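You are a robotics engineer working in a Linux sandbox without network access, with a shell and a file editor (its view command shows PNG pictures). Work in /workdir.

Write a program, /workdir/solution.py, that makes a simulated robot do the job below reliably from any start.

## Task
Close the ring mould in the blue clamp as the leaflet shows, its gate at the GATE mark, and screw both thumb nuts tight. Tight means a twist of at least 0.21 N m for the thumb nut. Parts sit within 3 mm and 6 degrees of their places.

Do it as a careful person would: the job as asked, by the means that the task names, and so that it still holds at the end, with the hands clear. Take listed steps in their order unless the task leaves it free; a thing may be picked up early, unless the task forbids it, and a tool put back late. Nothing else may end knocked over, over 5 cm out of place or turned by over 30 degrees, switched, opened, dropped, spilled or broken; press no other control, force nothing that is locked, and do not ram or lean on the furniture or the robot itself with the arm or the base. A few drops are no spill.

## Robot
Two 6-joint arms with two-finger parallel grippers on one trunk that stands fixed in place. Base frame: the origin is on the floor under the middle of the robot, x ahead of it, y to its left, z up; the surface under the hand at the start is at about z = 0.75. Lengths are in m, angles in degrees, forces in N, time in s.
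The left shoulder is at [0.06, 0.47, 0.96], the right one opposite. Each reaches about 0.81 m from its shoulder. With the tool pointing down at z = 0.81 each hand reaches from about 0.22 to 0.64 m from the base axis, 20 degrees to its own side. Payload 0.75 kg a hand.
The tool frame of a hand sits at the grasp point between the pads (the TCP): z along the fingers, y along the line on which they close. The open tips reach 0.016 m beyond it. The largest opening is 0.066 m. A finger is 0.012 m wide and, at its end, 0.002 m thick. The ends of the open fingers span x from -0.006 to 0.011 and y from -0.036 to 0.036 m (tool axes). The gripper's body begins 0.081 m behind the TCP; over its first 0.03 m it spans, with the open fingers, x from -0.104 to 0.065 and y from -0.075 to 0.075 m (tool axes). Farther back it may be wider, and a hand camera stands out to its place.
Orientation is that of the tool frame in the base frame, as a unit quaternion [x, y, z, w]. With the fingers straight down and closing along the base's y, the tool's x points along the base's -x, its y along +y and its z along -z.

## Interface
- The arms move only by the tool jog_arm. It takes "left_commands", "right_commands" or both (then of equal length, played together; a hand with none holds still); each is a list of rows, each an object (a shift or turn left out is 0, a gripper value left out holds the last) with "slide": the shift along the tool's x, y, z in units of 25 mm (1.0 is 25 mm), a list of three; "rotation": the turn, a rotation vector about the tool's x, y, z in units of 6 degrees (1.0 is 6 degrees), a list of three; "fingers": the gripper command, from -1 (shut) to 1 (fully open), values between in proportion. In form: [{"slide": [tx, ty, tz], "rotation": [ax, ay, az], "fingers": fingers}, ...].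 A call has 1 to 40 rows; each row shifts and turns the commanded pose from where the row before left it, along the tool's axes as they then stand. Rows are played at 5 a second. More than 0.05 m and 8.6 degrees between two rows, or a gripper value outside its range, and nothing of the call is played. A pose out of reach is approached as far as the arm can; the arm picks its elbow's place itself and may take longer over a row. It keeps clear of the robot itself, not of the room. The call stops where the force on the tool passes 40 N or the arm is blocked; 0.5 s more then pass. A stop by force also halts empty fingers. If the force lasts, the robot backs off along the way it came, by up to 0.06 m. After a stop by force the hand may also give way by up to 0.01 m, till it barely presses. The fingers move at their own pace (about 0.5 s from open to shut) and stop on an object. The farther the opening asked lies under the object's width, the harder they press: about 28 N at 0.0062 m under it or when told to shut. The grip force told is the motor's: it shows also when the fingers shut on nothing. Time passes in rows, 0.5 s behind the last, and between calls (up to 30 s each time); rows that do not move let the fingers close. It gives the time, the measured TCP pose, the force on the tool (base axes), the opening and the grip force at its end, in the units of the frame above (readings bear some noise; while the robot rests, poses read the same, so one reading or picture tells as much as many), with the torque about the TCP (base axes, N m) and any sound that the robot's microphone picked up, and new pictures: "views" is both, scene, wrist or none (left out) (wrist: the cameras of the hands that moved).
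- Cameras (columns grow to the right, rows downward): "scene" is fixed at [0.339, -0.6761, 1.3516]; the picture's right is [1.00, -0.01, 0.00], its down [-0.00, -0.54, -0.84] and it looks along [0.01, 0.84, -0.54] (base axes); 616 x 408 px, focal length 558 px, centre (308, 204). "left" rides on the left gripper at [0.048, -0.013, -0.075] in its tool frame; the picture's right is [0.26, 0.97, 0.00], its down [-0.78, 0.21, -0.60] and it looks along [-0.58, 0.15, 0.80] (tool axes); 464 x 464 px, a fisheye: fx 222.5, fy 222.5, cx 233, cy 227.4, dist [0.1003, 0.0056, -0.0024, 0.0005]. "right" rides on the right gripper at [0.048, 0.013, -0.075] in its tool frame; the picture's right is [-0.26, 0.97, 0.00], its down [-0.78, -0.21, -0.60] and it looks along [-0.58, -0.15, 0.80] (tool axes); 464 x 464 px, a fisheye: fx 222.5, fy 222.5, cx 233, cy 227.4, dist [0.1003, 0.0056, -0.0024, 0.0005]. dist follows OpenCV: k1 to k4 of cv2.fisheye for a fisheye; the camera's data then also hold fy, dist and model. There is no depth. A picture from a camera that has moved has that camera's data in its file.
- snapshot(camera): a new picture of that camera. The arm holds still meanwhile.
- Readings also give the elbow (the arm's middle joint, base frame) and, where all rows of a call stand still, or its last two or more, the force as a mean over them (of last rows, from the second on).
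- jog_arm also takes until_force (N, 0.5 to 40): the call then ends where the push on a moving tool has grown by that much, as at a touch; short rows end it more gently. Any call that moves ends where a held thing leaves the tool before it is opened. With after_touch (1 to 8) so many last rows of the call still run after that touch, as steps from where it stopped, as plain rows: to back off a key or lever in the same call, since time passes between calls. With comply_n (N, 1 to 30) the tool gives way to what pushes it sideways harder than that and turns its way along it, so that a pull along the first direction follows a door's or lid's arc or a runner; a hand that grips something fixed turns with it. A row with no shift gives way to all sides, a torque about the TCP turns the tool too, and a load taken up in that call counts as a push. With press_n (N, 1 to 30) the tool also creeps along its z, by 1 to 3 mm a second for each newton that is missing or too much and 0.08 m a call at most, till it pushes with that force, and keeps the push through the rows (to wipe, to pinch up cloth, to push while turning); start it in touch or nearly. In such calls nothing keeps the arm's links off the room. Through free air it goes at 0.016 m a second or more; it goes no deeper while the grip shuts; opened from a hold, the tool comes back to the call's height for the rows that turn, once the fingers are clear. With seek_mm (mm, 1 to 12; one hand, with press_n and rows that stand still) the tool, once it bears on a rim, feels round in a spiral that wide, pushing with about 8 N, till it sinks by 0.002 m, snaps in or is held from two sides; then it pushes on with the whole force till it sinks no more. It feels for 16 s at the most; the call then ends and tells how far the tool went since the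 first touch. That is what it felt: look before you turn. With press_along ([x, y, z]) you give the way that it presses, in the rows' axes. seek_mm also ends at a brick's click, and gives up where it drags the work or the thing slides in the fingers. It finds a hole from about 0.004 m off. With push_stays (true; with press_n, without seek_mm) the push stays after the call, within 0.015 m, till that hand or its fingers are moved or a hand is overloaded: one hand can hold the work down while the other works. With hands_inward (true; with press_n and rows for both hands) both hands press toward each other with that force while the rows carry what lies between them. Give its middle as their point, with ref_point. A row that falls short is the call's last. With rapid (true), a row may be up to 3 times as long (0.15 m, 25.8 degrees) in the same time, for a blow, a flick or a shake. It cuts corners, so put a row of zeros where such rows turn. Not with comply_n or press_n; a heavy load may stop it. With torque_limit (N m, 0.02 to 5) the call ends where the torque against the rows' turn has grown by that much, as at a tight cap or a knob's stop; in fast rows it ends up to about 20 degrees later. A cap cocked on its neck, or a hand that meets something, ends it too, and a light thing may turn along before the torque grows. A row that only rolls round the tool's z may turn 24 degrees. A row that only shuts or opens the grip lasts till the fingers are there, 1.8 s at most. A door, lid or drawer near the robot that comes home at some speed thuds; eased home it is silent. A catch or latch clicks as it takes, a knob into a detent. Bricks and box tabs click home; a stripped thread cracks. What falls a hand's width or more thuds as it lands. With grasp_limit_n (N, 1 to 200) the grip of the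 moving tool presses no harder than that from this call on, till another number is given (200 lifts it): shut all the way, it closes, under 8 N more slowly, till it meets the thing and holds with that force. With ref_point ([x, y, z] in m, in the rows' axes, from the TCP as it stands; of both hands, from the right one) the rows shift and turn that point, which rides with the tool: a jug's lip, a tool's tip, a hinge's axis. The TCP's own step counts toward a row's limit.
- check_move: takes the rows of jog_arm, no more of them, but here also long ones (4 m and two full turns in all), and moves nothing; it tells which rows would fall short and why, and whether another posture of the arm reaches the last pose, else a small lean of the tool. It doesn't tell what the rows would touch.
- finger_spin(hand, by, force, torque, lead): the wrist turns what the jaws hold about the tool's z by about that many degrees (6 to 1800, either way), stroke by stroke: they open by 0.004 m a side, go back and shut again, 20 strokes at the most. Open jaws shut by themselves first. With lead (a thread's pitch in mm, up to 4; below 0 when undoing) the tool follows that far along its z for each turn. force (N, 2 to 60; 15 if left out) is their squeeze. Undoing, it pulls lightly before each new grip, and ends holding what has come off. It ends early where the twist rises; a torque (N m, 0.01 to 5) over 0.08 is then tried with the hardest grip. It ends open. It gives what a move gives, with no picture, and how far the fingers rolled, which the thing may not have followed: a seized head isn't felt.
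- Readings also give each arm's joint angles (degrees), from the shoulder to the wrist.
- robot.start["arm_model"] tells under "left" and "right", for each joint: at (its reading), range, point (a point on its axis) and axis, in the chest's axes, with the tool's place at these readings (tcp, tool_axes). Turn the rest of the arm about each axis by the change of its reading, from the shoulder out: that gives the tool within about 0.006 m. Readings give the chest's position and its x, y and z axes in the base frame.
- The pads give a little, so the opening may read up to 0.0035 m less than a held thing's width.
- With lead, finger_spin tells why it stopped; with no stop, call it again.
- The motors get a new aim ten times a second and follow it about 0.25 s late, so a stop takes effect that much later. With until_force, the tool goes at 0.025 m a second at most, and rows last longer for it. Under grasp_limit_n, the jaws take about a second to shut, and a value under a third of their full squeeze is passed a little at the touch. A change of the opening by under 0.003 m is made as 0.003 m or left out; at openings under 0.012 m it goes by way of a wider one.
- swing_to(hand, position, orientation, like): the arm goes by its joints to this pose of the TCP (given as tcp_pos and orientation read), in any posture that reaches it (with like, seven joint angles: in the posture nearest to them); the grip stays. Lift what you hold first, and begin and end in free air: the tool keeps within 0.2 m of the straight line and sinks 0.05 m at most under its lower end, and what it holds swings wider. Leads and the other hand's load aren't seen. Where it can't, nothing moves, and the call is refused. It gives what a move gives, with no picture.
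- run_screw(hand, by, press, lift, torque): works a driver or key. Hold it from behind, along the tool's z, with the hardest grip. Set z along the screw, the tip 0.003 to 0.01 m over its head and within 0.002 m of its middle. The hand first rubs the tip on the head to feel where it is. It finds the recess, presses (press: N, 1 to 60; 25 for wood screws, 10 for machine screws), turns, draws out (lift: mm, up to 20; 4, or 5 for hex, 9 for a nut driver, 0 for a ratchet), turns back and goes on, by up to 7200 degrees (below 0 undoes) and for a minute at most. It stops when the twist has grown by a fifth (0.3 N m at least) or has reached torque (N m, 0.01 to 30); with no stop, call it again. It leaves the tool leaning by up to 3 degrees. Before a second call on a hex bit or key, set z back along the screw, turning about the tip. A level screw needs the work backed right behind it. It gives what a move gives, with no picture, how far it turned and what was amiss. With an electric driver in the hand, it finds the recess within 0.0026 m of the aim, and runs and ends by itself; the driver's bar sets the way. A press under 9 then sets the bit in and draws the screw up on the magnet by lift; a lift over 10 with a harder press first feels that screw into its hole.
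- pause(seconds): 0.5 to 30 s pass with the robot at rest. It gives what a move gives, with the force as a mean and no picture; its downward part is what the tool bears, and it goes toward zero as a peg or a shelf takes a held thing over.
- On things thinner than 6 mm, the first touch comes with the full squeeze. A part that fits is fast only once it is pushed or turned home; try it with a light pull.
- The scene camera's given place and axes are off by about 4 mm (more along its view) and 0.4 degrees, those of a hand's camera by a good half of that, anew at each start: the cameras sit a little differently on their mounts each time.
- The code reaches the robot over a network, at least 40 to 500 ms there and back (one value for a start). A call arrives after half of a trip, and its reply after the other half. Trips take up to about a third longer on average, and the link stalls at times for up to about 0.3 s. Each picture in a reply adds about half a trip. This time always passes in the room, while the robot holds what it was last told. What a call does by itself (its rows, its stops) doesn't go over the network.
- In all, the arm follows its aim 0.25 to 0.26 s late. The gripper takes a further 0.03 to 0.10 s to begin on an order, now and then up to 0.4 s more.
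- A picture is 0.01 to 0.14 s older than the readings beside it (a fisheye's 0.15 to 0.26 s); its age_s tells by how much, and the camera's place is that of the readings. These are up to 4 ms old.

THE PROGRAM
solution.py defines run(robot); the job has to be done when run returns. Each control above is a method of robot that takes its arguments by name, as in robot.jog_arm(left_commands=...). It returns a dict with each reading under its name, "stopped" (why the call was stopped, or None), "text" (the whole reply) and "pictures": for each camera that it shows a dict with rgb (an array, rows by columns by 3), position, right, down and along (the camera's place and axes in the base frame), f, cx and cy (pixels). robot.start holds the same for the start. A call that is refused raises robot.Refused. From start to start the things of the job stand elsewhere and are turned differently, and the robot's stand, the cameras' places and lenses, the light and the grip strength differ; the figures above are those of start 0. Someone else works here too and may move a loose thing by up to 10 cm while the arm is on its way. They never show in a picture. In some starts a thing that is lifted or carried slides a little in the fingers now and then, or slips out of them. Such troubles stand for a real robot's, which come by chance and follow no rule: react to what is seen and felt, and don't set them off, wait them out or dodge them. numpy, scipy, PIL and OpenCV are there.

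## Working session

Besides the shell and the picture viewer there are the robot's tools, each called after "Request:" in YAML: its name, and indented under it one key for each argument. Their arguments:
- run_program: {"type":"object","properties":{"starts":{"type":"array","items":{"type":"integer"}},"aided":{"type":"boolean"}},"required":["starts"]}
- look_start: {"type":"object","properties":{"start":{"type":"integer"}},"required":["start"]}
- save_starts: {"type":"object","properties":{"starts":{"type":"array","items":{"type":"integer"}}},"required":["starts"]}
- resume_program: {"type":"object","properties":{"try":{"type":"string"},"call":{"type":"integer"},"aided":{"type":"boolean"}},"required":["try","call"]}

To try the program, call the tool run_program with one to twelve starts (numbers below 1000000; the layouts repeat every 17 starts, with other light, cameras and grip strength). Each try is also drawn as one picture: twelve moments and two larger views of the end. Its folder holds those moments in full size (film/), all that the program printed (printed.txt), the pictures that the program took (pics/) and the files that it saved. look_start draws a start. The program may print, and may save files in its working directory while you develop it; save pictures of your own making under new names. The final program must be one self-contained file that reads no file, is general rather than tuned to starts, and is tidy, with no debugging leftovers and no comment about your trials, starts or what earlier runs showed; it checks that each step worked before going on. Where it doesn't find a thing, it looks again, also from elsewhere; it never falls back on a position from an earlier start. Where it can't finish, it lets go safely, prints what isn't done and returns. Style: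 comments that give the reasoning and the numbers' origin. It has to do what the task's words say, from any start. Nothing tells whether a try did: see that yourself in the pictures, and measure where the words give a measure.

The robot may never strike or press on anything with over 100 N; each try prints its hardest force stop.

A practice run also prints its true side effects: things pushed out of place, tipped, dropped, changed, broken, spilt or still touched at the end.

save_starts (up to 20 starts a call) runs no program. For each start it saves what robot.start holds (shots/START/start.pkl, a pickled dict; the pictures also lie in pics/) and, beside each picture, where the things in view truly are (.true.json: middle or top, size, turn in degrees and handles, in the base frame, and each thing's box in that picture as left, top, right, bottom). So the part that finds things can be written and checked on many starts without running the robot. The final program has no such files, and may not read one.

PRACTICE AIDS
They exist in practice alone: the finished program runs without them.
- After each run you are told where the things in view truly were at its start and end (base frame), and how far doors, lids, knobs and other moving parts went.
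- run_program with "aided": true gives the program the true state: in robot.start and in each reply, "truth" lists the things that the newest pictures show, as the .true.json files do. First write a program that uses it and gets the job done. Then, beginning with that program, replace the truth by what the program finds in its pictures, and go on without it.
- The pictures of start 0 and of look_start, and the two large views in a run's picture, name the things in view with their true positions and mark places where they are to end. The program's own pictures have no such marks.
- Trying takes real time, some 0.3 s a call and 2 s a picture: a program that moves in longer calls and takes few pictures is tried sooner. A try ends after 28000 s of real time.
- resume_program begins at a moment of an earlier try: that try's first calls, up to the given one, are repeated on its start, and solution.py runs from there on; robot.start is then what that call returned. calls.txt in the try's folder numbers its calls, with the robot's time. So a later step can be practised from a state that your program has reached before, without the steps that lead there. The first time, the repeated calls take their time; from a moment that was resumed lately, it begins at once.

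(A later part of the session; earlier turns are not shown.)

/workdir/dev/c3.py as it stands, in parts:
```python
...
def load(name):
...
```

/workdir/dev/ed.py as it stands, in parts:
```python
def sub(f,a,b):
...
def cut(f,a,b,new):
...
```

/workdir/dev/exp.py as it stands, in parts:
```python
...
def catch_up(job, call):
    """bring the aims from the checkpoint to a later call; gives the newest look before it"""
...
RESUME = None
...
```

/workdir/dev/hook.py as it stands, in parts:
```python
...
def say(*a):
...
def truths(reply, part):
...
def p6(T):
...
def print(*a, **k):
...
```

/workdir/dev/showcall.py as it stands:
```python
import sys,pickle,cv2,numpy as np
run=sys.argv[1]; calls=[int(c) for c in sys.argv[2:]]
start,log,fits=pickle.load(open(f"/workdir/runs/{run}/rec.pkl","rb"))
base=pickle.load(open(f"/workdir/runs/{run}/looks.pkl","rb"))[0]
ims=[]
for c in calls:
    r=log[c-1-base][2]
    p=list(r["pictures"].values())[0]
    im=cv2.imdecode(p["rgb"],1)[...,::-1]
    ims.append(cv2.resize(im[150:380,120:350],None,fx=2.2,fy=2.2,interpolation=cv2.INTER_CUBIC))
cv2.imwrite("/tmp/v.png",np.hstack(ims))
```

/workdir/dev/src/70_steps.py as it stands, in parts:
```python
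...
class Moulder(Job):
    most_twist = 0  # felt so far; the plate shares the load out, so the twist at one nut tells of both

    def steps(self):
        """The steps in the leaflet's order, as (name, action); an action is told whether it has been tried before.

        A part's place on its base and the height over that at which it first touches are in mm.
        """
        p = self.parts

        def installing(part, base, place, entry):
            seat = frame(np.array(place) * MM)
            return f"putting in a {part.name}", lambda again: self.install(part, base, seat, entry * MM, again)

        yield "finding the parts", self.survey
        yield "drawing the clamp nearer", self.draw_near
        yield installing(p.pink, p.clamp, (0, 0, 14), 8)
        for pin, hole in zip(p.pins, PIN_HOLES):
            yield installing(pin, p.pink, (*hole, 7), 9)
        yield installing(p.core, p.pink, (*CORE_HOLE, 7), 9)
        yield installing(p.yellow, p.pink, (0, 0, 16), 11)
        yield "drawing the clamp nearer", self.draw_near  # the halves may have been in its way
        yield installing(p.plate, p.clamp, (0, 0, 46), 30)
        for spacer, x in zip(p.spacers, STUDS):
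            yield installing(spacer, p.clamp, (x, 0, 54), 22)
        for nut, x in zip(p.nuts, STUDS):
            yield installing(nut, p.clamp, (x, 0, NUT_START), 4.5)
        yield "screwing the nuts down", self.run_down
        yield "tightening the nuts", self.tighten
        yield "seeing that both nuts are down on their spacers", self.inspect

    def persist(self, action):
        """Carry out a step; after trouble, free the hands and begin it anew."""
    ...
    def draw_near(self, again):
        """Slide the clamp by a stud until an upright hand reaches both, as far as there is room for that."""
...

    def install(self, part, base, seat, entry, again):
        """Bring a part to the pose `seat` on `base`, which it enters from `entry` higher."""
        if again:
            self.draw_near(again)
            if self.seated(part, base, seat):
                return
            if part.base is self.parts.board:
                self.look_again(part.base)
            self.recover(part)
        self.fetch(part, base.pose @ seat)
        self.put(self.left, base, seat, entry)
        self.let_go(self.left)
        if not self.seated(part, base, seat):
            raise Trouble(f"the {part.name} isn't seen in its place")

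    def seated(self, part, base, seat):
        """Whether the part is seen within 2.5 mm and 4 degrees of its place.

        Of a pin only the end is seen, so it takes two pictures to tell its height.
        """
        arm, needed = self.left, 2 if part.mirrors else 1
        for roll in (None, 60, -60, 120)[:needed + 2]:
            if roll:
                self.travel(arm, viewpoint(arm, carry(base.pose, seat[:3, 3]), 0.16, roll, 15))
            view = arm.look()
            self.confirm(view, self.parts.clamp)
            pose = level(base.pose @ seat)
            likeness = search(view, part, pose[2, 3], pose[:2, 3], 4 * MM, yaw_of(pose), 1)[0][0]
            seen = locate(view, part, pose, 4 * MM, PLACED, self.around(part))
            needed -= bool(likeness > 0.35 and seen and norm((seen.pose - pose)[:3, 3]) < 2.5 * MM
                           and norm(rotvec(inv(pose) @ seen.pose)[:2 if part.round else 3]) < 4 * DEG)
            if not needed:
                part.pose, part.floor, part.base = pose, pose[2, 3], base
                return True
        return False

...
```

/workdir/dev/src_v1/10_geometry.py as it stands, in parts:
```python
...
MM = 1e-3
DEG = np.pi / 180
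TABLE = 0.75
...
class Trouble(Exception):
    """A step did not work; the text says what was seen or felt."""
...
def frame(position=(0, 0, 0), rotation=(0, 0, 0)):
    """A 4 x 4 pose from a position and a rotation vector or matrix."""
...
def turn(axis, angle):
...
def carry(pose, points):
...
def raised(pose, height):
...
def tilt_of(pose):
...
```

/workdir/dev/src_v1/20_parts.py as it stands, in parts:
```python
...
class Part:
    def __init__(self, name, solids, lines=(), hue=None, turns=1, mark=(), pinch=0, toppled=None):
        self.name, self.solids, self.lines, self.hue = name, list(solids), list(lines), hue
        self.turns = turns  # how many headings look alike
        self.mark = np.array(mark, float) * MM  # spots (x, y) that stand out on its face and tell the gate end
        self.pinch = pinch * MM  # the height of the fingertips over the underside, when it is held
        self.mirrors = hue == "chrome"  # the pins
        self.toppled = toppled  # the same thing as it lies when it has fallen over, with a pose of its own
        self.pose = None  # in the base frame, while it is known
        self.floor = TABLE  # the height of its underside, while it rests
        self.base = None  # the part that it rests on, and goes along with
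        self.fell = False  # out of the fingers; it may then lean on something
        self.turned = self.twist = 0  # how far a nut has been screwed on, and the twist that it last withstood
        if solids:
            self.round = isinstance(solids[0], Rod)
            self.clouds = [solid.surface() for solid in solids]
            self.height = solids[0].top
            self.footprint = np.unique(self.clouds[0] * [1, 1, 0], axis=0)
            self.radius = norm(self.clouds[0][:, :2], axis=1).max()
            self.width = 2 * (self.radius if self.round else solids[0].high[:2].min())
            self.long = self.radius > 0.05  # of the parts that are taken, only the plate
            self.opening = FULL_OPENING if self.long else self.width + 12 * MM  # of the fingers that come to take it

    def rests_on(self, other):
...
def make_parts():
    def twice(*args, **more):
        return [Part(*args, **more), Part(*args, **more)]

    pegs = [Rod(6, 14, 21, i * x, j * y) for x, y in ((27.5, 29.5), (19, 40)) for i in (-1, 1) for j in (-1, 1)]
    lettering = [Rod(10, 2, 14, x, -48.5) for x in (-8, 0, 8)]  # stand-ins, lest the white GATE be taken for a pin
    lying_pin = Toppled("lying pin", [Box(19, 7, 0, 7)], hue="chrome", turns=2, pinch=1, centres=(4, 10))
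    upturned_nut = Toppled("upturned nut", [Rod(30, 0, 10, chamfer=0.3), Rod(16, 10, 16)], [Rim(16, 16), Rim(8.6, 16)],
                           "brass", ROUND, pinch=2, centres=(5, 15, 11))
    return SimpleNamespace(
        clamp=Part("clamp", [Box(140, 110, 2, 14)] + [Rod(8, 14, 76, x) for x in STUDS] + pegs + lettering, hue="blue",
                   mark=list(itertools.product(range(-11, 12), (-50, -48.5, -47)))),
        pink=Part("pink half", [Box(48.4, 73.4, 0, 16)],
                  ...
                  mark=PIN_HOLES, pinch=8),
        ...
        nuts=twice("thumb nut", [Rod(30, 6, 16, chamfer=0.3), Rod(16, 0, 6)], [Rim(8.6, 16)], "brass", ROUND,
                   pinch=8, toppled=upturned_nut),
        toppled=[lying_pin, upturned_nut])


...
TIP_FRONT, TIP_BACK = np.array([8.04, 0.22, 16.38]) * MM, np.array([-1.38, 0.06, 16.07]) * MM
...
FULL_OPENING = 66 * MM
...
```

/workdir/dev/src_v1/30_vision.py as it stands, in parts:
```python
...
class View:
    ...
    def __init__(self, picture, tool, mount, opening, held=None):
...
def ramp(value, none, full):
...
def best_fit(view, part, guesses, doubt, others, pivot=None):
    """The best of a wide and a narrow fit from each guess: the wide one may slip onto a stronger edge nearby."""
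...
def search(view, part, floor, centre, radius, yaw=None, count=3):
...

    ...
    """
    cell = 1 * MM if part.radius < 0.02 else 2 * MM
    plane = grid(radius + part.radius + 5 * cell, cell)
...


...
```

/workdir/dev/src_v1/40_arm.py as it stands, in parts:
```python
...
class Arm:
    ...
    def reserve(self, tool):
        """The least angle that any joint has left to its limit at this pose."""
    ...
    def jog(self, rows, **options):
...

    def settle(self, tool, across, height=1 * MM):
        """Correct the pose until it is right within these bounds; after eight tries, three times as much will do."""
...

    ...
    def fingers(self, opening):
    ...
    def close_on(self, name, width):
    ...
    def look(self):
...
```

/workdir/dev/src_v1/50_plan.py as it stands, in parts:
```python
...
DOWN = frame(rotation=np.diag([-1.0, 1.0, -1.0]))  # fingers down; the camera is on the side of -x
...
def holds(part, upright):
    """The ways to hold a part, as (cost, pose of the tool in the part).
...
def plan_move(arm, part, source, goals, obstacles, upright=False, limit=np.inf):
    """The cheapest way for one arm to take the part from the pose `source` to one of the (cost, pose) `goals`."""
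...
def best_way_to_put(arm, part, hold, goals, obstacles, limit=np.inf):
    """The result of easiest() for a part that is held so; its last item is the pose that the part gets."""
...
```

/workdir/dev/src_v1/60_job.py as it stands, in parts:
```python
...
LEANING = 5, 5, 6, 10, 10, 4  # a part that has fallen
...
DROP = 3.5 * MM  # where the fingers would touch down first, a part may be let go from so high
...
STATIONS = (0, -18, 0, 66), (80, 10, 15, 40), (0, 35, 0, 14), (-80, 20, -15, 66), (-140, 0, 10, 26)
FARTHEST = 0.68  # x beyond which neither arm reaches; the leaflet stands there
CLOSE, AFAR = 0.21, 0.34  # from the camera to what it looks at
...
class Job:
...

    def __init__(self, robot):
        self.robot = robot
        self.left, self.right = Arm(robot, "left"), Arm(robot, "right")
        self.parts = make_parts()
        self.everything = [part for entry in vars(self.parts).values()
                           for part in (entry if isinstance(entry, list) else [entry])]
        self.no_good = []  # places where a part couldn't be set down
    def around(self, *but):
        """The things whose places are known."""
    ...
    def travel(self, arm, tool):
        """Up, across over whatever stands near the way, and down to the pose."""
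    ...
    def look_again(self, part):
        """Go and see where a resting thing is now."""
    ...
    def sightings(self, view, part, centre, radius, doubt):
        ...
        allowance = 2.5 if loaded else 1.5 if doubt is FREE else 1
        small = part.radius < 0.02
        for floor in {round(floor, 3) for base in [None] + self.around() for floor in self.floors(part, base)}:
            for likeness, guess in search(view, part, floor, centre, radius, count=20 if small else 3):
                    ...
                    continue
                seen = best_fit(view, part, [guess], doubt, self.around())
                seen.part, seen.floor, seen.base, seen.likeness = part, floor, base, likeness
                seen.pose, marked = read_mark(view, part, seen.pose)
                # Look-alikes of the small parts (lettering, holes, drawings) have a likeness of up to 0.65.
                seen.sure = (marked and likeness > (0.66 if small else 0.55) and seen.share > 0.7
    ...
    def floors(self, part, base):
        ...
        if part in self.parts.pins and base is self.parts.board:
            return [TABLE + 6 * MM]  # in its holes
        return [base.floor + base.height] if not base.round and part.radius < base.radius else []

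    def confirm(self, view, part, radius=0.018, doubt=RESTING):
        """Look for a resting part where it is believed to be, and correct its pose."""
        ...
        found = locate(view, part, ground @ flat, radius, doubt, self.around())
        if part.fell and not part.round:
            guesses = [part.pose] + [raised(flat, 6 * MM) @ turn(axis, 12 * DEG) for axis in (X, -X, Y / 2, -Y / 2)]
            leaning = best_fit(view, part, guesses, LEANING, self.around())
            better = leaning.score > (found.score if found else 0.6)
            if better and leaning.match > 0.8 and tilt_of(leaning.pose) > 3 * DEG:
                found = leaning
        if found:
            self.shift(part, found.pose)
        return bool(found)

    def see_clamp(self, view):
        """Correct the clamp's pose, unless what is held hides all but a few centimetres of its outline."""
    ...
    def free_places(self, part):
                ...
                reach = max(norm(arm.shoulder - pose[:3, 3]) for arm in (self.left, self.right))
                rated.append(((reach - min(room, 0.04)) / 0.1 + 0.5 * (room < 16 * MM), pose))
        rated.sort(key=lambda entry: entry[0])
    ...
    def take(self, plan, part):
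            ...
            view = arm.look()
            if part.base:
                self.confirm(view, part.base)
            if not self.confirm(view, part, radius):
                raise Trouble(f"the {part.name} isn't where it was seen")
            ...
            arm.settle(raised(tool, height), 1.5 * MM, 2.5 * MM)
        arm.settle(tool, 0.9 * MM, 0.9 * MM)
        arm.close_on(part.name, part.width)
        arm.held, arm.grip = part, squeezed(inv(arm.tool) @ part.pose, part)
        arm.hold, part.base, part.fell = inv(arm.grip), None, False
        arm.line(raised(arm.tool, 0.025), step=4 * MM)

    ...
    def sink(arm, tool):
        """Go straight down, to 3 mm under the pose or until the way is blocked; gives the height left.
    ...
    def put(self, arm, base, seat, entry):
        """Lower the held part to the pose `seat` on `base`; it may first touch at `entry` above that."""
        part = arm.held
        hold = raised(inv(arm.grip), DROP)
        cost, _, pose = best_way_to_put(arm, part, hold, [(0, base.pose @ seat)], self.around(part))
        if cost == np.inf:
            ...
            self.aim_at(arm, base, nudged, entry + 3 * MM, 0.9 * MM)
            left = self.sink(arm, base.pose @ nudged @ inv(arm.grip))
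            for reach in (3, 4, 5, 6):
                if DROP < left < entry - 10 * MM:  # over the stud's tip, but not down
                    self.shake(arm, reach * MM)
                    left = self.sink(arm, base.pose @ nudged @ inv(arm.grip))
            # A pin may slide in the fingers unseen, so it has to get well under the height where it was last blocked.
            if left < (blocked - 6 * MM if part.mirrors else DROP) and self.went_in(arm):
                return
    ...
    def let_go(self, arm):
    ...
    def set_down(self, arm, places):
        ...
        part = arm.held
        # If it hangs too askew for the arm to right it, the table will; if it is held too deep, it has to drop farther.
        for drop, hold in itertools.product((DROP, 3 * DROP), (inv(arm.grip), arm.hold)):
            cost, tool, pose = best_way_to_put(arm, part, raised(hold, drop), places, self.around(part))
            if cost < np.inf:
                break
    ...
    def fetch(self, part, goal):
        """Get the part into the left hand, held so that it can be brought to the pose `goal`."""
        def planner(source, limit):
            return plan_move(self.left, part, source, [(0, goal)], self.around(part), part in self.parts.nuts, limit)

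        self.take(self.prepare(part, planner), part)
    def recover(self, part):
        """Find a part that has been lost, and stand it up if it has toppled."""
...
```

```bash
cd /workdir; cat dev/hook.py dev/exp.py dev/inject.py dev/build.sh dev/ed.py; ls runs | tail -5; nproc
```

```text
# ================= DEV HOOK
import pickle, time, traceback, sys
np.set_printoptions(precision=2, suppress=True, linewidth=200)
LOGF = open("dev.log", "w")
def say(*a):
    print(f"[{REC.n}]", *a, file=LOGF, flush=True)
class REC:
    n = 0; log = []
class Recorder:
    def __init__(s, robot):
        s.robot = robot; s.start = robot.start; s.Refused = robot.Refused
    def __getattr__(s, name):
        def call(**k):
            r = getattr(s.robot, name)(**k); REC.n += 1
            slim = dict(r)
            if r.get("pictures"):
                slim["pictures"] = {c: dict(p, rgb=cv2.imencode(".png", p["rgb"])[1]) for c, p in r["pictures"].items()}
            REC.log.append((name, k, slim))
            if r["stopped"] or "out of reach" in r["text"]: say("STOP", name, r["stopped"], "reach" in r["text"])
            return r
        return call
def true_pose(t):
    return frame(t["centre"][:2] + [t["foot_top_z"][0]], Z * t["yaw"] * DEG)
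NAMES = {"clamp": "mould clamp", "pink half": "pink mould half", "yellow half": "yellow mould half"}
def truths(reply, part):
    return [t for t in reply.get("truth") or [] if t["name"] == NAMES.get(part.name, part.name)]
def p6(T):
    return np.r_[T[:3, 3] / MM, rotvec(T) / DEG]
def trace(cls, name, show):
    f = getattr(cls, name)
    def g(*a, **k):
        r = f(*a, **k); say(name, *show(r, *a, **k)); return r
    setattr(cls, name, g)
_best = best_fit
FITS = []
def best_fit(view, part, guesses, *a):
    r = _best(view, part, guesses, *a)
    say("  fit", part.name, f"share {r.share:.2f} match {r.match:.2f} score {r.score:.2f}", p6(inv(guesses[0]) @ r.pose))
    FITS.append((REC.n, part.name, view.eye, r.pose, r.match))
    return r
def _err(arm, tool):
    return np.r_[(tool - arm.tool)[:3, 3] / MM, rotvec(tool @ inv(arm.tool)) / DEG]
trace(Arm, "line", lambda r, arm, tool, step=0, force=None: (arm.side[0], "err", _err(arm, tool), "F", force, "bias", arm.bias / DEG))
trace(Arm, "settle", lambda r, arm, tool, *a, **k: (norm(carry(tool, arm.point()) - carry(arm.tool, arm.point())) < 2.5 * MM or a[0] > 1.2 * MM, (carry(tool, arm.point()) - carry(arm.tool, arm.point())) / MM))
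trace(Arm, "fingers", lambda r, arm, o: (f"{o/MM:.1f} -> {arm.opening/MM:.1f}",))
trace(Job, "sink", lambda r, *a: (f"left {r/MM:.2f}",)); Job.sink = staticmethod(Job.sink)
trace(Job, "calibrate", lambda r, job, arm, anchor: (arm.side, arm.offset / DEG, p6(anchor.pose), arm.mount[:3, 3] / MM))
_so = Job.solve_offsets
def _so2(arm, anchor, s):
    r = _so(arm, anchor, s); say("solve", len(s), f"{r:.2f}", arm.offset / DEG); return r
Job.solve_offsets = staticmethod(_so2)
LOOKS = []
_look = Arm.look
def _look2(arm):
    v = _look(arm); LOOKS.append((REC.n, arm.side, v.tool, arm.mount, v.opening, arm.calibrated, arm.held and arm.held.name, arm.grip)); return v
Arm.look = _look2
def dev_run(robot, body):
    rec = Recorder(robot); t0 = time.process_time()
    try:
        body(rec)
    except Exception:
        say(traceback.format_exc()); _print(traceback.format_exc()[-60:])
    finally:
        pickle.dump((robot.start, REC.log, FITS), open("rec.pkl", "wb")); pickle.dump((getattr(REC, "base", 0), LOOKS), open("looks.pkl", "wb")); pickle.dump(CASES, open("cases.pkl", "wb")); say("cpu", time.process_time() - t0)
trace(Job, "spot", lambda r, job, view, part, *a: (part.name, *((r.sure, f"like {r.likeness:.2f} share {r.share:.2f} match {r.match:.2f} score {r.score:.2f}", p6(r.pose)) if r else ("-",))))
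def report(job, reply, only=None):
    for part in job.around():
        ts = truths(reply, part)
        if ts and only in (None, part):
            t = min(ts, key=lambda t: norm(np.array(t["centre"][:2]) - part.pose[:2, 3]))
            d = p6(inv(true_pose(t)) @ part.pose); d[:3] = (part.pose - true_pose(t))[:3, 3] / MM
            if part.round: d[5] = 0
            elif part.turns == 2: d[5] = (d[5] + 90) % 180 - 90
            say("vs truth", part.name, d, t["centre"], t["tilt"])
ARMKEYS = "balked hold offset calibrated bias grip aim mount shoulder links".split()
def checkpoint(job, tag):
    idx = lambda p: None if p is None else job.everything.index(p)
    st = dict(n=REC.n, start=job.robot.start, arms=[dict({k: getattr(a, k) for k in ARMKEYS}, held=idx(a.held)) for a in (job.left, job.right)],
              parts=[(p.pose, p.floor, idx(p.base)) for p in job.everything], turned=[p.turned for p in job.parts.nuts])
    pickle.dump(st, open(f"ck_{tag}.pkl", "wb")); say("checkpoint", tag)
def restore(robot, path):
    st = pickle.load(open(path, "rb")); now = robot.start; robot.start = st["start"]; job = Moulder(robot); REC.n = REC.base = st["n"]
    at = lambda i: None if i is None else job.everything[i]
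    for p, (pose, floor, base) in zip(job.everything, st["parts"]): p.pose, p.floor, p.base = pose, floor, at(base)
    for p, t in zip(job.parts.nuts, st.get('turned', ())): p.turned = t
    for a, d in zip((job.left, job.right), st["arms"]):
        a.__dict__.update(d); a.held = at(d["held"]); a.read(now)
    return job
_take = Job.take
def _take2(job, plan, part):
    say("take", part.name, plan.arm.side, f"cost {plan.cost:.1f} lean {np.degrees(np.arccos(-plan.tool[2,2])):.0f}", plan.arm.joints_for(plan.tool) / DEG); return _take(job, plan, part)
Job.take = _take2

trace(Job, "bites", lambda r, *a: (r,)); Job.bites = staticmethod(Job.bites)
trace(Moulder, "seated", lambda r, job, part, *a: (part.name, r))
trace(Moulder, "wrench", lambda r, job, nut: (r, f"turned {nut.turned / DEG:.0f}", " ".join(f"{100 * t:.0f}" for t in TW), TW.clear() or "", [t["yaw"] for t in truths(job.left.reply, nut)]))
TW = []
_tw = Arm.twist
def _tw2(arm):
    TW.append(_tw(arm)); return TW[-1]
Arm.twist = _tw2
_pp = plan_pull
def plan_pull(arm, clamp, *a):
    r = _pp(arm, clamp, *a); say("pull", f"over {overreach(arm, clamp.pose) / MM:.0f}", r and (r.stud / MM, r.direction, round(r.length / MM)), p6(clamp.pose)); return r
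_search = search
def search(view, part, *a, **k):
    r = _search(view, part, *a, **k)
    if len(r) == 1: say("  fit search", part.name, f"{r[0][0]:.2f}")
    return r
_print = print
def print(*a, **k):
    if "file" in k: _print(*a, **k)
    if "file" not in k: say("PRINT", *a, *([traceback.format_exc()] if sys.exc_info()[0] not in (None, Trouble) else []))
CASES = []
def _case(name):
    f = getattr(Moulder, name)
    def g(job, *a, **k):
        idx = lambda p: None if p is None else job.everything.index(p)
        c = dict(kind=name, n=REC.n, state=[(None if p.pose is None else p.pose.copy(), p.floor, idx(p.base)) for p in job.everything],
                 args=[("part", idx(x)) if isinstance(x, Part) else x for x in a if not isinstance(x, (View, Arm))])
        CASES.append(c); r = f(job, *a, **k); c["result"] = r if name == "confirm" else r and (r.sure, r.pose) if name == "spot" else None
        return r
    setattr(Moulder, name, g)
for _n in "confirm", "spot", "feel_grip": _case(_n)
_run = run
def body(robot):
    job = restore(robot, f"/workdir/runs/{RESUME[0]}/ck_{RESUME[1]}.pkl") if RESUME else Moulder(robot)
    steps = list(job.steps())
    first = RESUME and PREP and PREP(job)
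    for number, (name, action) in enumerate(steps):
        if RESUME and number <= RESUME[1] or number > LAST: continue
        say("=====", number, name, f"t={job.left.reply['t']:.0f}")
        if first:
            job.free_hands(); job.persist(lambda again: action(True)); first = False
        else:
            job.persist(action)
        checkpoint(job, number)
    job.free_hands(); job.park(job.left); job.park(job.right); print("done")
def run(robot):
    dev_run(robot, body)
def catch_up(job, call):
    """bring the aims from the checkpoint to a later call; gives the newest look before it"""
    d = f"/workdir/runs/{RESUME[0]}/"; log = pickle.load(open(d + "rec.pkl", "rb"))[1]
    for name, k, r in log[REC.n:call]:
        for arm in job.left, job.right:
            pose = arm.forward(arm.aim)
            for row in k.get(arm.side + "_commands", []):
                pose = pose @ frame(np.array(row.get("slide", [0, 0, 0])) * 0.025, np.array(row.get("rotation", [0, 0, 0])) * 6 * DEG)
            arm.aim = arm.inverse(pose)
            if arm.side + "_commands" in k and (r["stopped"] or "out of reach" in r["text"]):
                arm.read(r); arm.aim = arm.joints.copy()
    for arm in job.left, job.right: arm.read(log[call - 1][2])
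    REC.n = REC.base = call
    return [l for l in pickle.load(open(d + "looks.pkl", "rb"))[1] if l[0] <= call][-1]
# (run, checkpoint, call, last step, part that was lost and about where)
RESUMES = [("047_start59", 3, 387, 4, ("pins", 1)), ("047_start61", 2, 155, 3, ("pins", 0)), ("048_start70", 3, 303, 4, ("pins", 1)),
           ("048_start71", 11, 516, 12, ("nuts", 1))]
def PREP(job):
    catch_up(job, RESUME[2])
    if len(RESUME) > 4 and RESUME[4]:
        part = getattr(job.parts, RESUME[4][0])[RESUME[4][1]]; part.base = None
        part.pose = frame([*job.left.tool[:2, 3], TABLE])
    return True
RESUME = None
LAST = 99
def run(robot):
    global RESUME, LAST
    if robot.start["t"] > 1:
        def gap(r):
            d = f"/workdir/runs/{r[0]}/"; reply = pickle.load(open(d + "rec.pkl", "rb"))[1][r[2] - 1][2]
            return abs(reply["t"] - robot.start["t"]) / 100 + norm(np.subtract(reply["left_tcp_pos"], robot.start["left_tcp_pos"]))
        RESUME = min(RESUMES, key=gap); LAST = RESUME[3]; _print(RESUME)
    dev_run(robot, body)
trace(Job, "stand_up", lambda r, job, part: (part.name, p6(part.pose)))

# practice only: topple a pin and upturn a nut, to exercise the recoveries
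_put = Job.put
DONE = set()
def _put2(job, arm, base, seat, entry):
    part = arm.held
    if part is job.parts.pins[0] and "pin" not in DONE:
        DONE.add("pin"); say("INJECT pin")
        places = job.free_places(part)
        cost, tool, pose = best_way_to_put(arm, part, raised(inv(arm.grip), DROP), places, job.around(part))
        job.travel(arm, raised(tool, 0.03))
        lean = np.arccos(-arm.tool[2, 2]) * np.sign(arm.tool[2, 0])
        for angle in (40, -40):
            t = arm.tool @ frame(TIPS) @ turn(Y, angle * DEG) @ frame(-TIPS)
            if arm.reserve(t) > 0 and hand_gaps(raised(t, -0.024), 0.02, job.around(part)).min() > 0: break
        arm.swing(t); arm.line(raised(t, -0.024)); job.let_go(arm)
        raise Trouble("injected pin")
    if part is job.parts.nuts[1] and "nut" not in DONE:
        DONE.add("nut"); say("INJECT nut")
        job.set_down(arm, job.free_places(part))
        fake = Toppled("thumb nut", part.solids, part.lines, "brass", ROUND, pinch=8, centres=(11, 15, 5))
        fake.pose, part.pose = part.pose, None
        job.everything.append(fake)
        try:
            job.stand_up(fake)
        finally:
            part.pose, fake.pose = fake.pose, None
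        raise Trouble("injected nut")
    return _put(job, arm, base, seat, entry)
Job.put = _put2
#!/bin/bash
# build.sh [extra files]: solution.py = src/* + extras
cd /workdir; cat dev/src/*.py > solution.py; for f in "$@"; do cat dev/$f >> solution.py; done; python3 -m py_compile solution.py && rm -rf __pycache__
def sub(f,a,b):
    f='/workdir/dev/src/'+f;s=open(f).read();assert s.count(a)==1,(f,a,s.count(a));open(f,'w').write(s.replace(a,b))
def cut(f,a,b,new):
    f='/workdir/dev/src/'+f;s=open(f).read();assert s.count(a)==1,(a,s.count(a));i=s.index(a);j=s.index(b,i) if b else len(s);open(f,'w').write(s[:i]+new+s[j:])
G,P,V,A,PL,J,S='10_geometry.py 20_parts.py 30_vision.py 40_arm.py 50_plan.py 60_job.py 70_steps.py'.split()
051_start95
051_start96
051_start97
051_start98
051_start99
2
```

```bash
cd /workdir; python3 dev/tries.py 046 047 048 2>&1 | tail -30; cat dev/src/10_geometry.py | sed -n 1,80p; python3 - <<'E'
import json,glob
j=json.load(open(glob.glob('/workdir/shots/*/pics/000_scene.true.json')[0]))
for t in (j if isinstance(j,list) else j.get('things',j)): print({k:t[k] for k in t if k in('name','centre','size','yaw')})
E
```

```text
    start66 193 20 [8, 7, 8, 1] ok
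== yellow half 30
  lean 0 [(1, 21), (2, 3), (3, 1), (4, 1), (5, 1)]
  lean 20 [(1, 2)]
  lean 30 [(1, 1)]
  values [(-1, 6), (0, 22), (1, 2), (9, 1), (10, 7), (11, 4)]
    start56 263 0 [10, 9, 10, 10, -1] ok
    start64 233 0 [10, 11, 11, 0] ok
== pressure plate 30
  lean 10 [(1, 17), (2, 1), (3, 1)]
  lean 30 [(1, 6), (2, 1)]
  lean 40 [(1, 3), (4, 1)]
  values [(-2, 1), (-1, 6), (0, 20), (1, 3), (14, 3), (15, 3), (31, 1)]
    start58 263 40 [15, 14, 14, -1] ok
== spacer 62
  lean 0 [(1, 13), (2, 2)]
  lean 10 [(1, 21), (2, 4), (3, 1), (5, 1)]
  lean 20 [(1, 9), (2, 2), (3, 3), (5, 1)]
  lean 30 [(1, 2), (3, 3)]
  values [(-5, 1), (-4, 3), (-3, 30), (-2, 28), (6, 15), (7, 9), (23, 4), (24, 2)]
    start45 301 10 [-3] e: the spacer has pivoted in the fingers
    start50 340 10 [-3] e: the spacer has pivoted in the fingers
    start58 310 10 [23, 7, 7, 7, -2] ok
    start72 422 20 [23, 7, 7, 7, -3] ok
== thumb nut 61
  lean 0 [(1, 51), (2, 5), (3, 3), (4, 1), (12, 1)]
  values [(-10, 1), (-8, 1), (-6, 2), (-5, 1), (-4, 2), (-3, 3), (-2, 3), (0, 10), (1, 45), (2, 8), (3, 1), (5, 7), (6, 2)]
    start71 531 0 [-10, -2, -2, -6, -4, -3, 0, 1, -5, 0, -3, -3] INT Trouble: the thumb nut doesn't go in
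    start71 759 0 [-8, -2, -6, -4] ok
    start73 624 0 [1, 0] uble: the thumb nut has left the fingers
"""Close the ring mould in its clamp and tighten both thumb nuts.

The order is the leaflet's: pink half, two pins, core, yellow half, plate, two spacers, two nuts.
The fits leave about a millimetre and the arms' readings are off by several, so both arms are first calibrated
with their hand cameras, and each part is measured against its seat, in one picture, just before it goes in.
The left hand does the assembly; what lies beyond its easy reach, the right hand first sets nearer on the table.
Lengths are in m and angles in radians, unless a comment says otherwise.
"""
import heapq
import itertools
from types import SimpleNamespace

import cv2
import numpy as np
from numpy.linalg import inv, norm
from scipy.optimize import least_squares
from scipy.spatial import ConvexHull, cKDTree
from scipy.spatial.transform import Rotation

MM = 1e-3
DEG = np.pi / 180
TABLE = 0.75
X, Y, Z = np.eye(3)


class Trouble(Exception):
    """A step did not work; the text says what was seen or felt."""


# ---------------------------------------------------------------- poses

def frame(position=(0, 0, 0), rotation=(0, 0, 0)):
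    """A 4 x 4 pose from a position and a rotation vector or matrix."""
    pose = np.eye(4)
    rotation = np.asarray(rotation, float)
    pose[:3, :3] = rotation if rotation.ndim == 2 else cv2.Rodrigues(rotation)[0]
    pose[:3, 3] = position
    return pose


def turn(axis, angle):
    return frame(rotation=axis * angle)


def carry(pose, points):
    return np.asarray(points) @ pose[:3, :3].T + pose[:3, 3]


def rotvec(pose):
    return Rotation.from_matrix(pose[:3, :3]).as_rotvec()


def raised(pose, height):
    return frame(Z * height) @ pose


def yaw_of(pose):
    return np.arctan2(pose[1, 0], pose[0, 0])


def level(pose):
    """The same place and heading, without any tilt."""
    return frame(pose[:3, 3], Z * yaw_of(pose))


def tilt_of(pose):
    return np.arccos(min(pose[2, 2], 1.0))


def apart(a, b):
    """Horizontal distance between two poses."""
    return norm((a - b)[:2, 3])


def ring(count):
    angle = (np.arange(count) + 0.5) * 2 * np.pi / count
    return np.c_[np.cos(angle), np.sin(angle), 0 * angle]


def between(a, b, step):
{'name': 'mould clamp', 'centre': [0.482, 0.16, 0.788], 'size': [0.14, 0.11, 0.076], 'yaw': -83.0}
{'name': 'pink mould half', 'centre': [0.389, 0.327, 0.758], 'size': [0.048, 0.073, 0.016], 'yaw': 48.0}
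{'name': 'brass core', 'centre': [0.317, -0.113, 0.772], 'size': [0.018, 0.018, 0.02], 'yaw': -80.0}
{'name': 'yellow mould half', 'centre': [0.34, 0.19, 0.758], 'size': [0.048, 0.073, 0.016], 'yaw': -97.0}
{'name': 'pressure plate', 'centre': [0.504, -0.061, 0.766], 'size': [0.14, 0.048, 0.008], 'yaw': -121.0}
{'name': 'locating pin', 'centre': [0.301, -0.034, 0.766], 'size': [0.008, 0.008, 0.02], 'yaw': -80.0}
{'name': 'spacer', 'centre': [0.344, -0.037, 0.767], 'size': [0.02, 0.02, 0.01], 'yaw': -80.0}
{'name': 'locating pin', 'centre': [0.308, -0.074, 0.766], 'size': [0.008, 0.008, 0.02], 'yaw': -80.0}
{'name': 'spacer', 'centre': [0.354, -0.096, 0.767], 'size': [0.02, 0.02, 0.01], 'yaw': -80.0}
{'name': 'thumb nut', 'centre': [0.388, -0.03, 0.77], 'size': [0.03, 0.03, 0.016], 'yaw': -80.0}
{'name': 'thumb nut', 'centre': [0.398, -0.089, 0.77], 'size': [0.03, 0.03, 0.016], 'yaw': -80.0}
{'name': 'fittings board', 'centre': [0.352, -0.066, 0.756], 'size': [0.12, 0.13, 0.012], 'yaw': -80.0}
{'name': 'plate rest', 'centre': [0.504, -0.061, 0.756], 'size': [0.082, 0.06, 0.012], 'yaw': -121.0}
{'name': 'mould leaflet', 'centre': [0.729, 0.097, 0.883], 'size': [0.42, 0.193, 0.265], 'yaw': -83.0}
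```

```bash
cd /workdir/dev; cat > /tmp/e1.py <<'E'
from ed import *
# 1. deeper grips
sub(P,'''                   pinch=8, toppled=upturned_nut),''','''                   pinch=5, toppled=upturned_nut),''')
sub(J,'''        arm.settle(tool, 0.9 * MM, 0.9 * MM)
        arm.close_on(part.name, part.width)
''','''        arm.settle(tool, 0.9 * MM, 0.9 * MM)
        if part.long:  # only 8 mm thick and the heaviest, it needs all the depth that there is room for
            self.sink(arm, raised(tool, -1.5 * MM))
        arm.close_on(part.name, part.width)
''')
sub(A,'''    def settle(self, tool, across, height=1 * MM):''','''    def overhang(self):
        """How far the fingertips stick out under the held part."""
        return max(0, -carry(inv(self.grip), [TIP_FRONT, TIP_BACK])[:, 2].min())

    def settle(self, tool, across, height=1 * MM):''')
sub(J,'''        hold = raised(inv(arm.grip), DROP)
        cost, _, pose =''','''        hold = raised(inv(arm.grip), DROP + arm.overhang())
        cost, _, pose =''')
sub(J,'''            left = self.sink(arm, base.pose @ nudged @ inv(arm.grip))
            for reach in (3, 4, 5, 6):
                if DROP < left < entry - 10 * MM:  # over the stud's tip, but not down
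''','''            left = self.sink(arm, base.pose @ nudged @ inv(arm.grip))
            drop = DROP + part.long * arm.overhang()  # beside the plate, the fingertips come down on the yellow half
            for reach in (3, 4, 5, 6):
                if drop < left < entry - 10 * MM:  # over the stud's tip, but not down
''')
sub(J,'''(blocked - 6 * MM if part.mirrors else DROP)''','''(blocked - 6 * MM if part.mirrors else drop)''')
sub(J,'''        # If it hangs too askew for the arm to right it, the table will; if it is held too deep, it has to drop farther.
        for drop, hold in itertools.product((DROP, 3 * DROP), (inv(arm.grip), arm.hold)):
            cost, tool, pose = best_way_to_put(arm, part, raised(hold, drop), places, self.around(part))
''','''        # If it hangs too askew for the arm to right it, the table will; if it is held too deep, it has to drop farther.
        for drop, hold in itertools.product(np.array([1, 3]) * DROP + arm.overhang(), (inv(arm.grip), arm.hold)):
            cost, tool, pose = best_way_to_put(arm, part, raised(hold, drop), places, self.around(part))
''')
sub(J,'''                rated.append(((reach - min(room, 0.04)) / 0.1 + 0.5 * (room < 16 * MM), pose))''',
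'''                edge = part.round * ramp(pose[0, 3], 0.33, 0.26)  # what slips there may roll off the table
                rated.append(((reach - min(room, 0.04)) / 0.1 + 0.5 * (room < 16 * MM) + edge, pose))''')
# 2. pins and core upright
sub(J,'''            return plan_move(self.left, part, source, [(0, goal)], self.around(part), part in self.parts.nuts, limit)
''','''            plan = plan_move(self.left, part, source, [(0, goal)], self.around(part), part in self.parts.nuts, limit)
            if plan.arm and part in (*self.parts.pins, self.parts.core):
                # In a leaning hand these pivot when they miss their holes; at 20 degrees a handover is the better way.
                plan.cost += (tilt_of(plan.tool @ DOWN) / (11 * DEG)) ** 2
            return plan
''')
# 3. fallen big parts
sub(J,'''FARTHEST = 0.68''','''# Where a big part can come to lie on the clamp (mm): its base, pegs, pink half, pins, yellow half, threads and studs.
PERCHES = 14, 21, 30, 41, 46, 60, 76
FARTHEST = 0.68''')
sub(J,'''            return [TABLE + 6 * MM]  # in its holes
''','''            return [TABLE + 6 * MM]  # in its holes
        if part.fell and part.big and (base is self.parts.clamp or base.rests_on(self.parts.clamp)):
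            return TABLE + np.array(PERCHES) * MM
''')
sub(P,'''            self.long = self.radius > 0.05  # of the parts that are taken, only the plate
''','''            self.big = self.radius > 0.02  # of the parts that are taken, the halves and the plate
            self.long = self.radius > 0.05  # and of those, only the plate
''')
sub(V,'''    cell = 1 * MM if part.radius < 0.02 else 2 * MM''','''    cell = 2 * MM if part.big else 1 * MM''')
sub(J,'''        small = part.radius < 0.02
''','''        small = not part.big
''')
sub(J,'''                seen = best_fit(view, part, [guess], doubt, self.around())
                seen.part,''','''                seen = best_fit(view, part, [guess], doubt, self.around())
                if part.fell and part.big and seen.match < 0.8:
                    seen = self.fit_leaning(view, part, guess) or seen
                seen.part,''')
cut(J,'''        if part.fell and not part.round:
            guesses''','''        if found:
            self.shift''','''        if part.fell and not part.round:
            leaning = self.fit_leaning(view, part, flat, part.pose)
            if leaning and (not found or leaning.score > found.score and tilt_of(leaning.pose) > 3 * DEG):
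                found = leaning
''')
sub(J,'''    def see_clamp(self, view):''','''    def fit_leaning(self, view, part, flat, *guesses):
        """The fit of a part that may lean any way from the level pose `flat`; None unless it is a good one."""
        guesses = [*guesses] + [raised(flat, 6 * MM) @ turn(axis, 12 * DEG) for axis in (X, -X, Y / 2, -Y / 2)]
        found = best_fit(view, part, guesses, LEANING, self.around())
        return found if found.match > 0.8 and found.score > 0.6 else None

    def see_clamp(self, view):''')
sub(J,'''            if part.base:
                self.confirm(view, part.base)
''','''            if part.base and not part.big:
                self.confirm(view, part.base)
''')
# 4. steps
sub(S,'''    most_twist = 0  # felt so far; the plate shares the load out, so the twist at one nut tells of both
''','''    def __init__(self, robot):
        super().__init__(robot)
        self.seats = {}  # for each part: its base, its pose on that, and the height over that at which it first touches
        self.unsure = []  # parts that were in their places before the pink half was put in anew
        self.most_twist = 0  # felt so far; the plate shares the load out, so the twist at one nut tells of both
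''')
sub(S,'''        """The steps in the leaflet's order, as (name, action); an action is told whether it has been tried before.

        A part's place on its base and the height over that at which it first touches are in mm.
        """
''','''        """The steps in the leaflet's order, as (name, action); an action is told whether it has been tried before."""
''')
sub(S,'''        def installing(part, base, place, entry):
            seat = frame(np.array(place) * MM)
            return f"putting in a {part.name}", lambda again: self.install(part, base, seat, entry * MM, again)
''','''        def installing(part, base, place, entry):  # in mm
            self.seats[part] = base, frame(np.array(place) * MM), entry * MM
            return f"putting in a {part.name}", lambda again: self.install(part, again)
''')
cut(S,'''    def install(self, part, base''','''    def seated(''','''    def install(self, part, again):
        """See that the clamp and the pink half are ready for a part, and put it in."""
        if again and not part.fell:  # a fallen part may hide the clamp
            self.draw_near(again)
        if self.seats[part][0] is self.parts.pink and (not part.fell if part is self.parts.yellow else again):
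            self.check_pink()
        self.insert(part, again)

    def check_pink(self):
        """A part that jams in the pink half may lift it onto the pegs; then it is put in anew, with all it holds."""
        pink = self.parts.pink
        if not self.seated(pink, *self.seats[pink][:2]):
            pink.fell = True
            self.look_again(pink)
            for load in self.around():
                if load.base is pink:
                    load.pose = None
                    self.unsure.append(load)
            self.insert(pink, False)
        while self.unsure:
            self.insert(self.unsure[0], True)
            del self.unsure[0]

    def insert(self, part, again):
        base, seat, entry = self.seats[part]
        if again:
            if self.seated(part, base, seat):
                return
            if part.base is self.parts.board:
                self.look_again(part.base)
            self.recover(part)
        self.fetch(part, base.pose @ seat)
        self.put(self.left, base, seat, entry)
        part.fell = True  # until it has been seen in its place
        self.let_go(self.left)
        if not self.seated(part, base, seat):
            raise Trouble(f"the {part.name} isn't seen in its place")

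''')
sub(S,'''                part.pose, part.floor, part.base = pose, pose[2, 3], base
''','''                part.pose, part.floor, part.base, part.fell = pose, pose[2, 3], base, False
''')
E
python3 /tmp/e1.py && cat src/*.py | awk 'length>120' ; grep -n "def locate" -A22 src/30_vision.py | head -5; python3 showcall.py 2>&1 | head -3; ls /workdir/runs | tr '\n' ' ' | tail -c 1200
```

```text
262:def locate(view, part, pose, radius, doubt, others):
263-    """The fit of a resting part at `pose`, or failing that within `radius` of it; None if it isn't seen."""
264-    def best_place():
265-        return search(view, part, pose[2, 3], pose[:2, 3], radius, yaw_of(pose), 1)[0]
266-
Traceback (most recent call last):
  File "/workdir/dev/showcall.py", line 2, in <module>
    run=sys.argv[1]; calls=[int(c) for c in sys.argv[2:]]
_start0 034_start12 034_start18 035_start19 035_start20 035_start21 035_start22 035_start23 035_start24 035_start25 035_start26 035_start27 035_start28 036_start0 037_start24 037_start25 037_start26 037_start27 037_start29 037_start30 037_start31 037_start32 037_start33 037_start34 038_start27 039_start27 040_start27 041_start30 042_start33 043_start35 043_start36 043_start37 043_start38 043_start39 043_start40 043_start41 043_start42 043_start43 043_start44 044_start40 045_start39 046_start45 046_start46 046_start47 046_start48 046_start49 046_start50 046_start51 046_start52 046_start53 046_start54 047_start55 047_start56 047_start57 047_start58 047_start59 047_start60 047_start61 047_start62 047_start63 047_start64 047_start65 047_start66 048_start67 048_start68 048_start69 048_start70 048_start71 048_start72 048_start73 048_start74 048_start75 048_start76 048_start78 048_start80 049_start61 050_start81 050_start82 050_start83 050_start84 050_start85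 050_start86 050_start87 050_start88 050_start89 050_start90 050_start91 050_start92 051_start100 051_start102 051_start103 051_start104 051_start106 051_start93 051_start94 051_start95 051_start96 051_start97 051_start98 051_start99 Traceback (most recent call last):
  File "/tmp/e1.py", line 1, in <module>
    from ed import *
ModuleNotFoundError: No module named 'ed'
```

```bash
cd /workdir/dev; PYTHONPATH=. python3 /tmp/e1.py && cat > /tmp/e2.py <<'E'
from ed import *
sub(J,'''        if part.fell and not part.round:
            leaning = self.fit_leaning(view, part, flat, part.pose)
            if leaning and (not found or leaning.score > found.score and tilt_of(leaning.pose) > 3 * DEG):
                found = leaning
''','''        leaning = part.fell and part.big and self.fit_leaning(view, part, flat, part.pose)
        if leaning and leaning.score > (found.score if found else 0.6):
            if tilt_of(leaning.pose) > 3 * DEG or abs(leaning.pose - flat)[2, 3] > 4 * MM:
                found = leaning
''')
sub(J,'''        return found if found.match > 0.8 and found.score > 0.6 else None''','''        return found if found.match > 0.8 else None''')
sub(S,'''        if again and not part.fell:  # a fallen part may hide the clamp
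''','''        if again and not (part.fell and part.big):  # that may lie on the clamp and hide it
''')
E
PYTHONPATH=. python3 /tmp/e2.py; cat src/*.py | awk 'length>120'; for r in 050_start81 050_start82 050_start83 050_start84 050_start85 050_start86 050_start87 050_start88 050_start89 050_start90 050_start91 050_start92; do echo $r $(grep -h "checkpoint" ../runs/$r/dev.log | awk '{printf "%s=%s ", $3, $1}'); done; cat pm.py | head -30
```

```text
050_start81 0=[62] 1=[82] 2=[134]
050_start82 0=[63] 1=[86] 2=[117]
050_start83 0=[139] 1=[139] 2=[175] 3=[280] 4=[316] 5=[362] 6=[412] 7=[412]
050_start84 0=[59] 1=[79] 2=[112]
050_start85 0=[59] 1=[59] 2=[92]
050_start86 0=[60] 1=[81] 2=[109] 3=[269] 4=[312] 5=[364] 6=[402] 7=[402] 8=[480] 9=[522] 10=[599] 11=[665] 12=[901] 13=[1003] 14=[1161] 15=[1171]
050_start87 0=[57] 1=[57] 2=[88]
050_start88 0=[59] 1=[59] 2=[93]
050_start89 0=[69] 1=[90] 2=[120] 3=[227] 4=[270] 5=[401] 6=[435] 7=[435] 8=[512] 9=[551] 10=[594] 11=[663] 12=[901] 13=[1007] 14=[1144] 15=[1154]
050_start90 0=[62] 1=[85] 2=[175] 3=[323] 4=[361] 5=[427] 6=[463] 7=[463] 8=[554] 9=[624] 10=[668] 11=[738] 12=[1034] 13=[1128] 14=[1282] 15=[1292]
050_start91 0=[63] 1=[63] 2=[94]
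050_start92 0=[59] 1=[59] 2=[85]
"""pm.py RUN a b [step] [x0 y0 size]: montage of the program's own pictures between two calls"""
import sys,glob,cv2,numpy as np,os
run,a,b=sys.argv[1],int(sys.argv[2]),int(sys.argv[3]);step=int(sys.argv[4]) if len(sys.argv)>4 else 1
x0,y0,size=map(int,sys.argv[5:8]) if len(sys.argv)>5 else (120,60,230)
T={int(l.split()[0]):l.split()[1] for l in open(f'/workdir/runs/{run}/calls.txt')}
fs=sorted((int(os.path.basename(f).split('_')[0]),f) for f in glob.glob(f'/workdir/runs/{run}/pics/*.png'))
fs=[(n,f) for n,f in fs if a<=n<=b][::step][:30];ims=[];W=300 if len(fs)<=20 else 250
for n,f in fs:
    im=cv2.resize(cv2.imread(f)[y0:y0+size,x0:x0+size],(W,W),interpolation=cv2.INTER_AREA if size>W else cv2.INTER_CUBIC)
    cv2.putText(im,f'{n} {f.split("_")[-1][0]} {T.get(n)}s',(3,14),0,.5,(0,255,255),1);ims.append(im)
k=1500//W
while len(ims)%k: ims.append(np.zeros_like(ims[0]))
cv2.imwrite('/tmp/v.png',np.vstack([np.hstack(ims[i:i+k]) for i in range(0,len(ims),k)]));print([n for n,f in fs])
```

```bash
cd /workdir/dev; cat > drops.py <<'E'

# practice only: let big parts fall over the clamp, to exercise the recoveries
RESUMES = [("050_start86", 7, 402, 7, "plate"), ("050_start89", 7, 435, 7, "plate"), ("050_start90", 7, 463, 7, "plate"),
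           ("050_start86", 5, 364, 5, "yellow"), ("050_start81", 1, 82, 1, "pink"), ("050_start89", 4, 270, 6, "lift"), ("050_start90", 5, 427, 6, "lift")]
SEED, CYCLES = 1, 5
def PREP(job):
    catch_up(job, RESUME[2]); list(job.steps())
    rng = np.random.default_rng(SEED + RESUME[2]); arm = job.left
    if RESUME[4] == "lift":
        pink = job.parts.pink; loads = [(l, l.pose) for l in job.around() if l.base is pink]; was = pink.pose
        for l, _ in loads: l.pose = None
        job.fetch(pink, pink.pose)
        t = frame([*rng.uniform(-1, 1, 2) * 5 * MM, 9 * MM]) @ was @ turn(Z, rng.uniform(-6, 6) * DEG) @ inv(arm.grip)
        arm.settle(t, 2 * MM, 2 * MM); job.let_go(arm); arm.look()
        say("INJECT lift", [(t["centre"], t["tilt"]) for t in truths(arm.reply, pink)])
        pink.pose, pink.base = was, job.parts.clamp
        for l, p in loads: l.pose = p
        return False
    part = getattr(job.parts, RESUME[4]); base, seat, entry = job.seats[part]
    for cycle in range(CYCLES):
        def drop(again):
            if again and not state: job.recover(part)
            if state: return job.install(part, True)
            job.fetch(part, base.pose @ seat)
            cost, _, pose = best_way_to_put(arm, part, raised(inv(arm.grip), DROP + arm.overhang()), [(0, base.pose @ seat)], job.around(part))
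            for _ in range(50):
                size = rng.choice([6, 20, 45])
                t = frame([*rng.uniform(-1, 1, 2) * size * MM, max(entry + 0.02, TABLE + 0.085 - pose[2, 3])]) @ pose @ turn(Z, rng.uniform(-1, 1) * size * DEG) @ inv(arm.grip)
                if arm.reserve(t) > 0: break
            job.travel(arm, t); state.append(1)
            try:
                arm.held = None; arm.fingers(FULL_OPENING); arm.jog([{}] * 5); arm.look()
            finally:
                part.fell = True
            say("INJECT drop", cycle, size, [(t["centre"], t["tilt"], t["yaw"]) for t in truths(arm.reply, part)], p6(job.parts.clamp.pose))
            raise Trouble("injected drop")
        state = []
        job.persist(drop)
        say("CYCLE ok", cycle, [(t["centre"], t["tilt"]) for t in truths(arm.reply, part)])
    return False
E
./build.sh hook.py exp.py drops.py
```

```text
(no output)
```

Request:
resume_program:
  try: "050_start86"
  call: 402
  aided: true

```text
start 86: the program ran to its end; ended at 1999 s after 524 calls; force stops 0; side effects: none; picture: runs/052_start86/film.png
truly, at the start (base frame, m): mould clamp middle [0.422, 0.048, 0.788], turned 29.0 degrees; pink mould half middle [0.376, 0.201, 0.758], turned -106.0 degrees; brass core middle [0.298, -0.174, 0.772], turned -100.0 degrees; yellow mould half middle [0.29, 0.099, 0.758], turned -177.0 degrees; pressure plate middle [0.533, -0.133, 0.766], turned -96.0 degrees; locating pin middle [0.309, -0.094, 0.766], turned -100.0 degrees; spacer middle [0.348, -0.112, 0.767], turned -100.0 degrees; locating pin middle [0.302, -0.134, 0.766], turned -100.0 degrees; spacer middle [0.338, -0.171, 0.767], turned -100.0 degrees; thumb nut middle [0.393, -0.12, 0.77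], turned -100.0 degrees; thumb nut middle [0.382, -0.179, 0.77], turned -100.0 degrees; counterweight middle [0.525, -0.581, 0.767], turned -90.0 degrees; fittings board middle [0.346, -0.142, 0.756], turned -100.0 degrees; stop rod middle [0.655, -0.58, 0.81], turned -90.0 degrees; weight board middle [0.555, -0.615, 0.765], turned -90.0 degrees; counterweight middle [0.525, -0.649, 0.767], turned -90.0 degrees
truly, at the end (base frame, m): mould clamp middle [0.412, 0.056, 0.788], turned 38.0 degrees; pink mould half middle [0.413, 0.055, 0.772], turned 38.0 degrees; yellow mould half middle [0.413, 0.055, 0.788], turned 38.0 degrees; pressure plate middle [0.413, 0.055, 0.8], turned -142.0 degrees; spacer middle [0.348, -0.111, 0.767], turned -101.0 degrees; spacer middle [0.337, -0.17, 0.767], turned -101.0 degrees; thumb nut middle [0.393, -0.119, 0.77], turned -101.0 degrees; thumb nut middle [0.381, -0.178, 0.77], turned -101.0 degrees; ring case middle [0.44, 0.515, 0.769], turned -85.0 degrees; fittings board middle [0.346, -0.141, 0.756], turned -101.0 degrees; ring case middle [0.525, 0.515, 0.769], turned -93.0 degrees; counterweight middle [0.525, -0.581, 0.767], turned -90.0 degrees; plate rest middle [0.533, -0.133, 0.756], turned -96.0 degrees; weight board middle [0.555, -0.615, 0.765], turned -90.0 degrees; counterweight middle [0.525, -0.649, 0.767], turned -90.0 degrees; stop rod middle [0.655, -0.58, 0.81], turned -90.0 degrees
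('050_start86', 7, 402, 7, 'plate')
```

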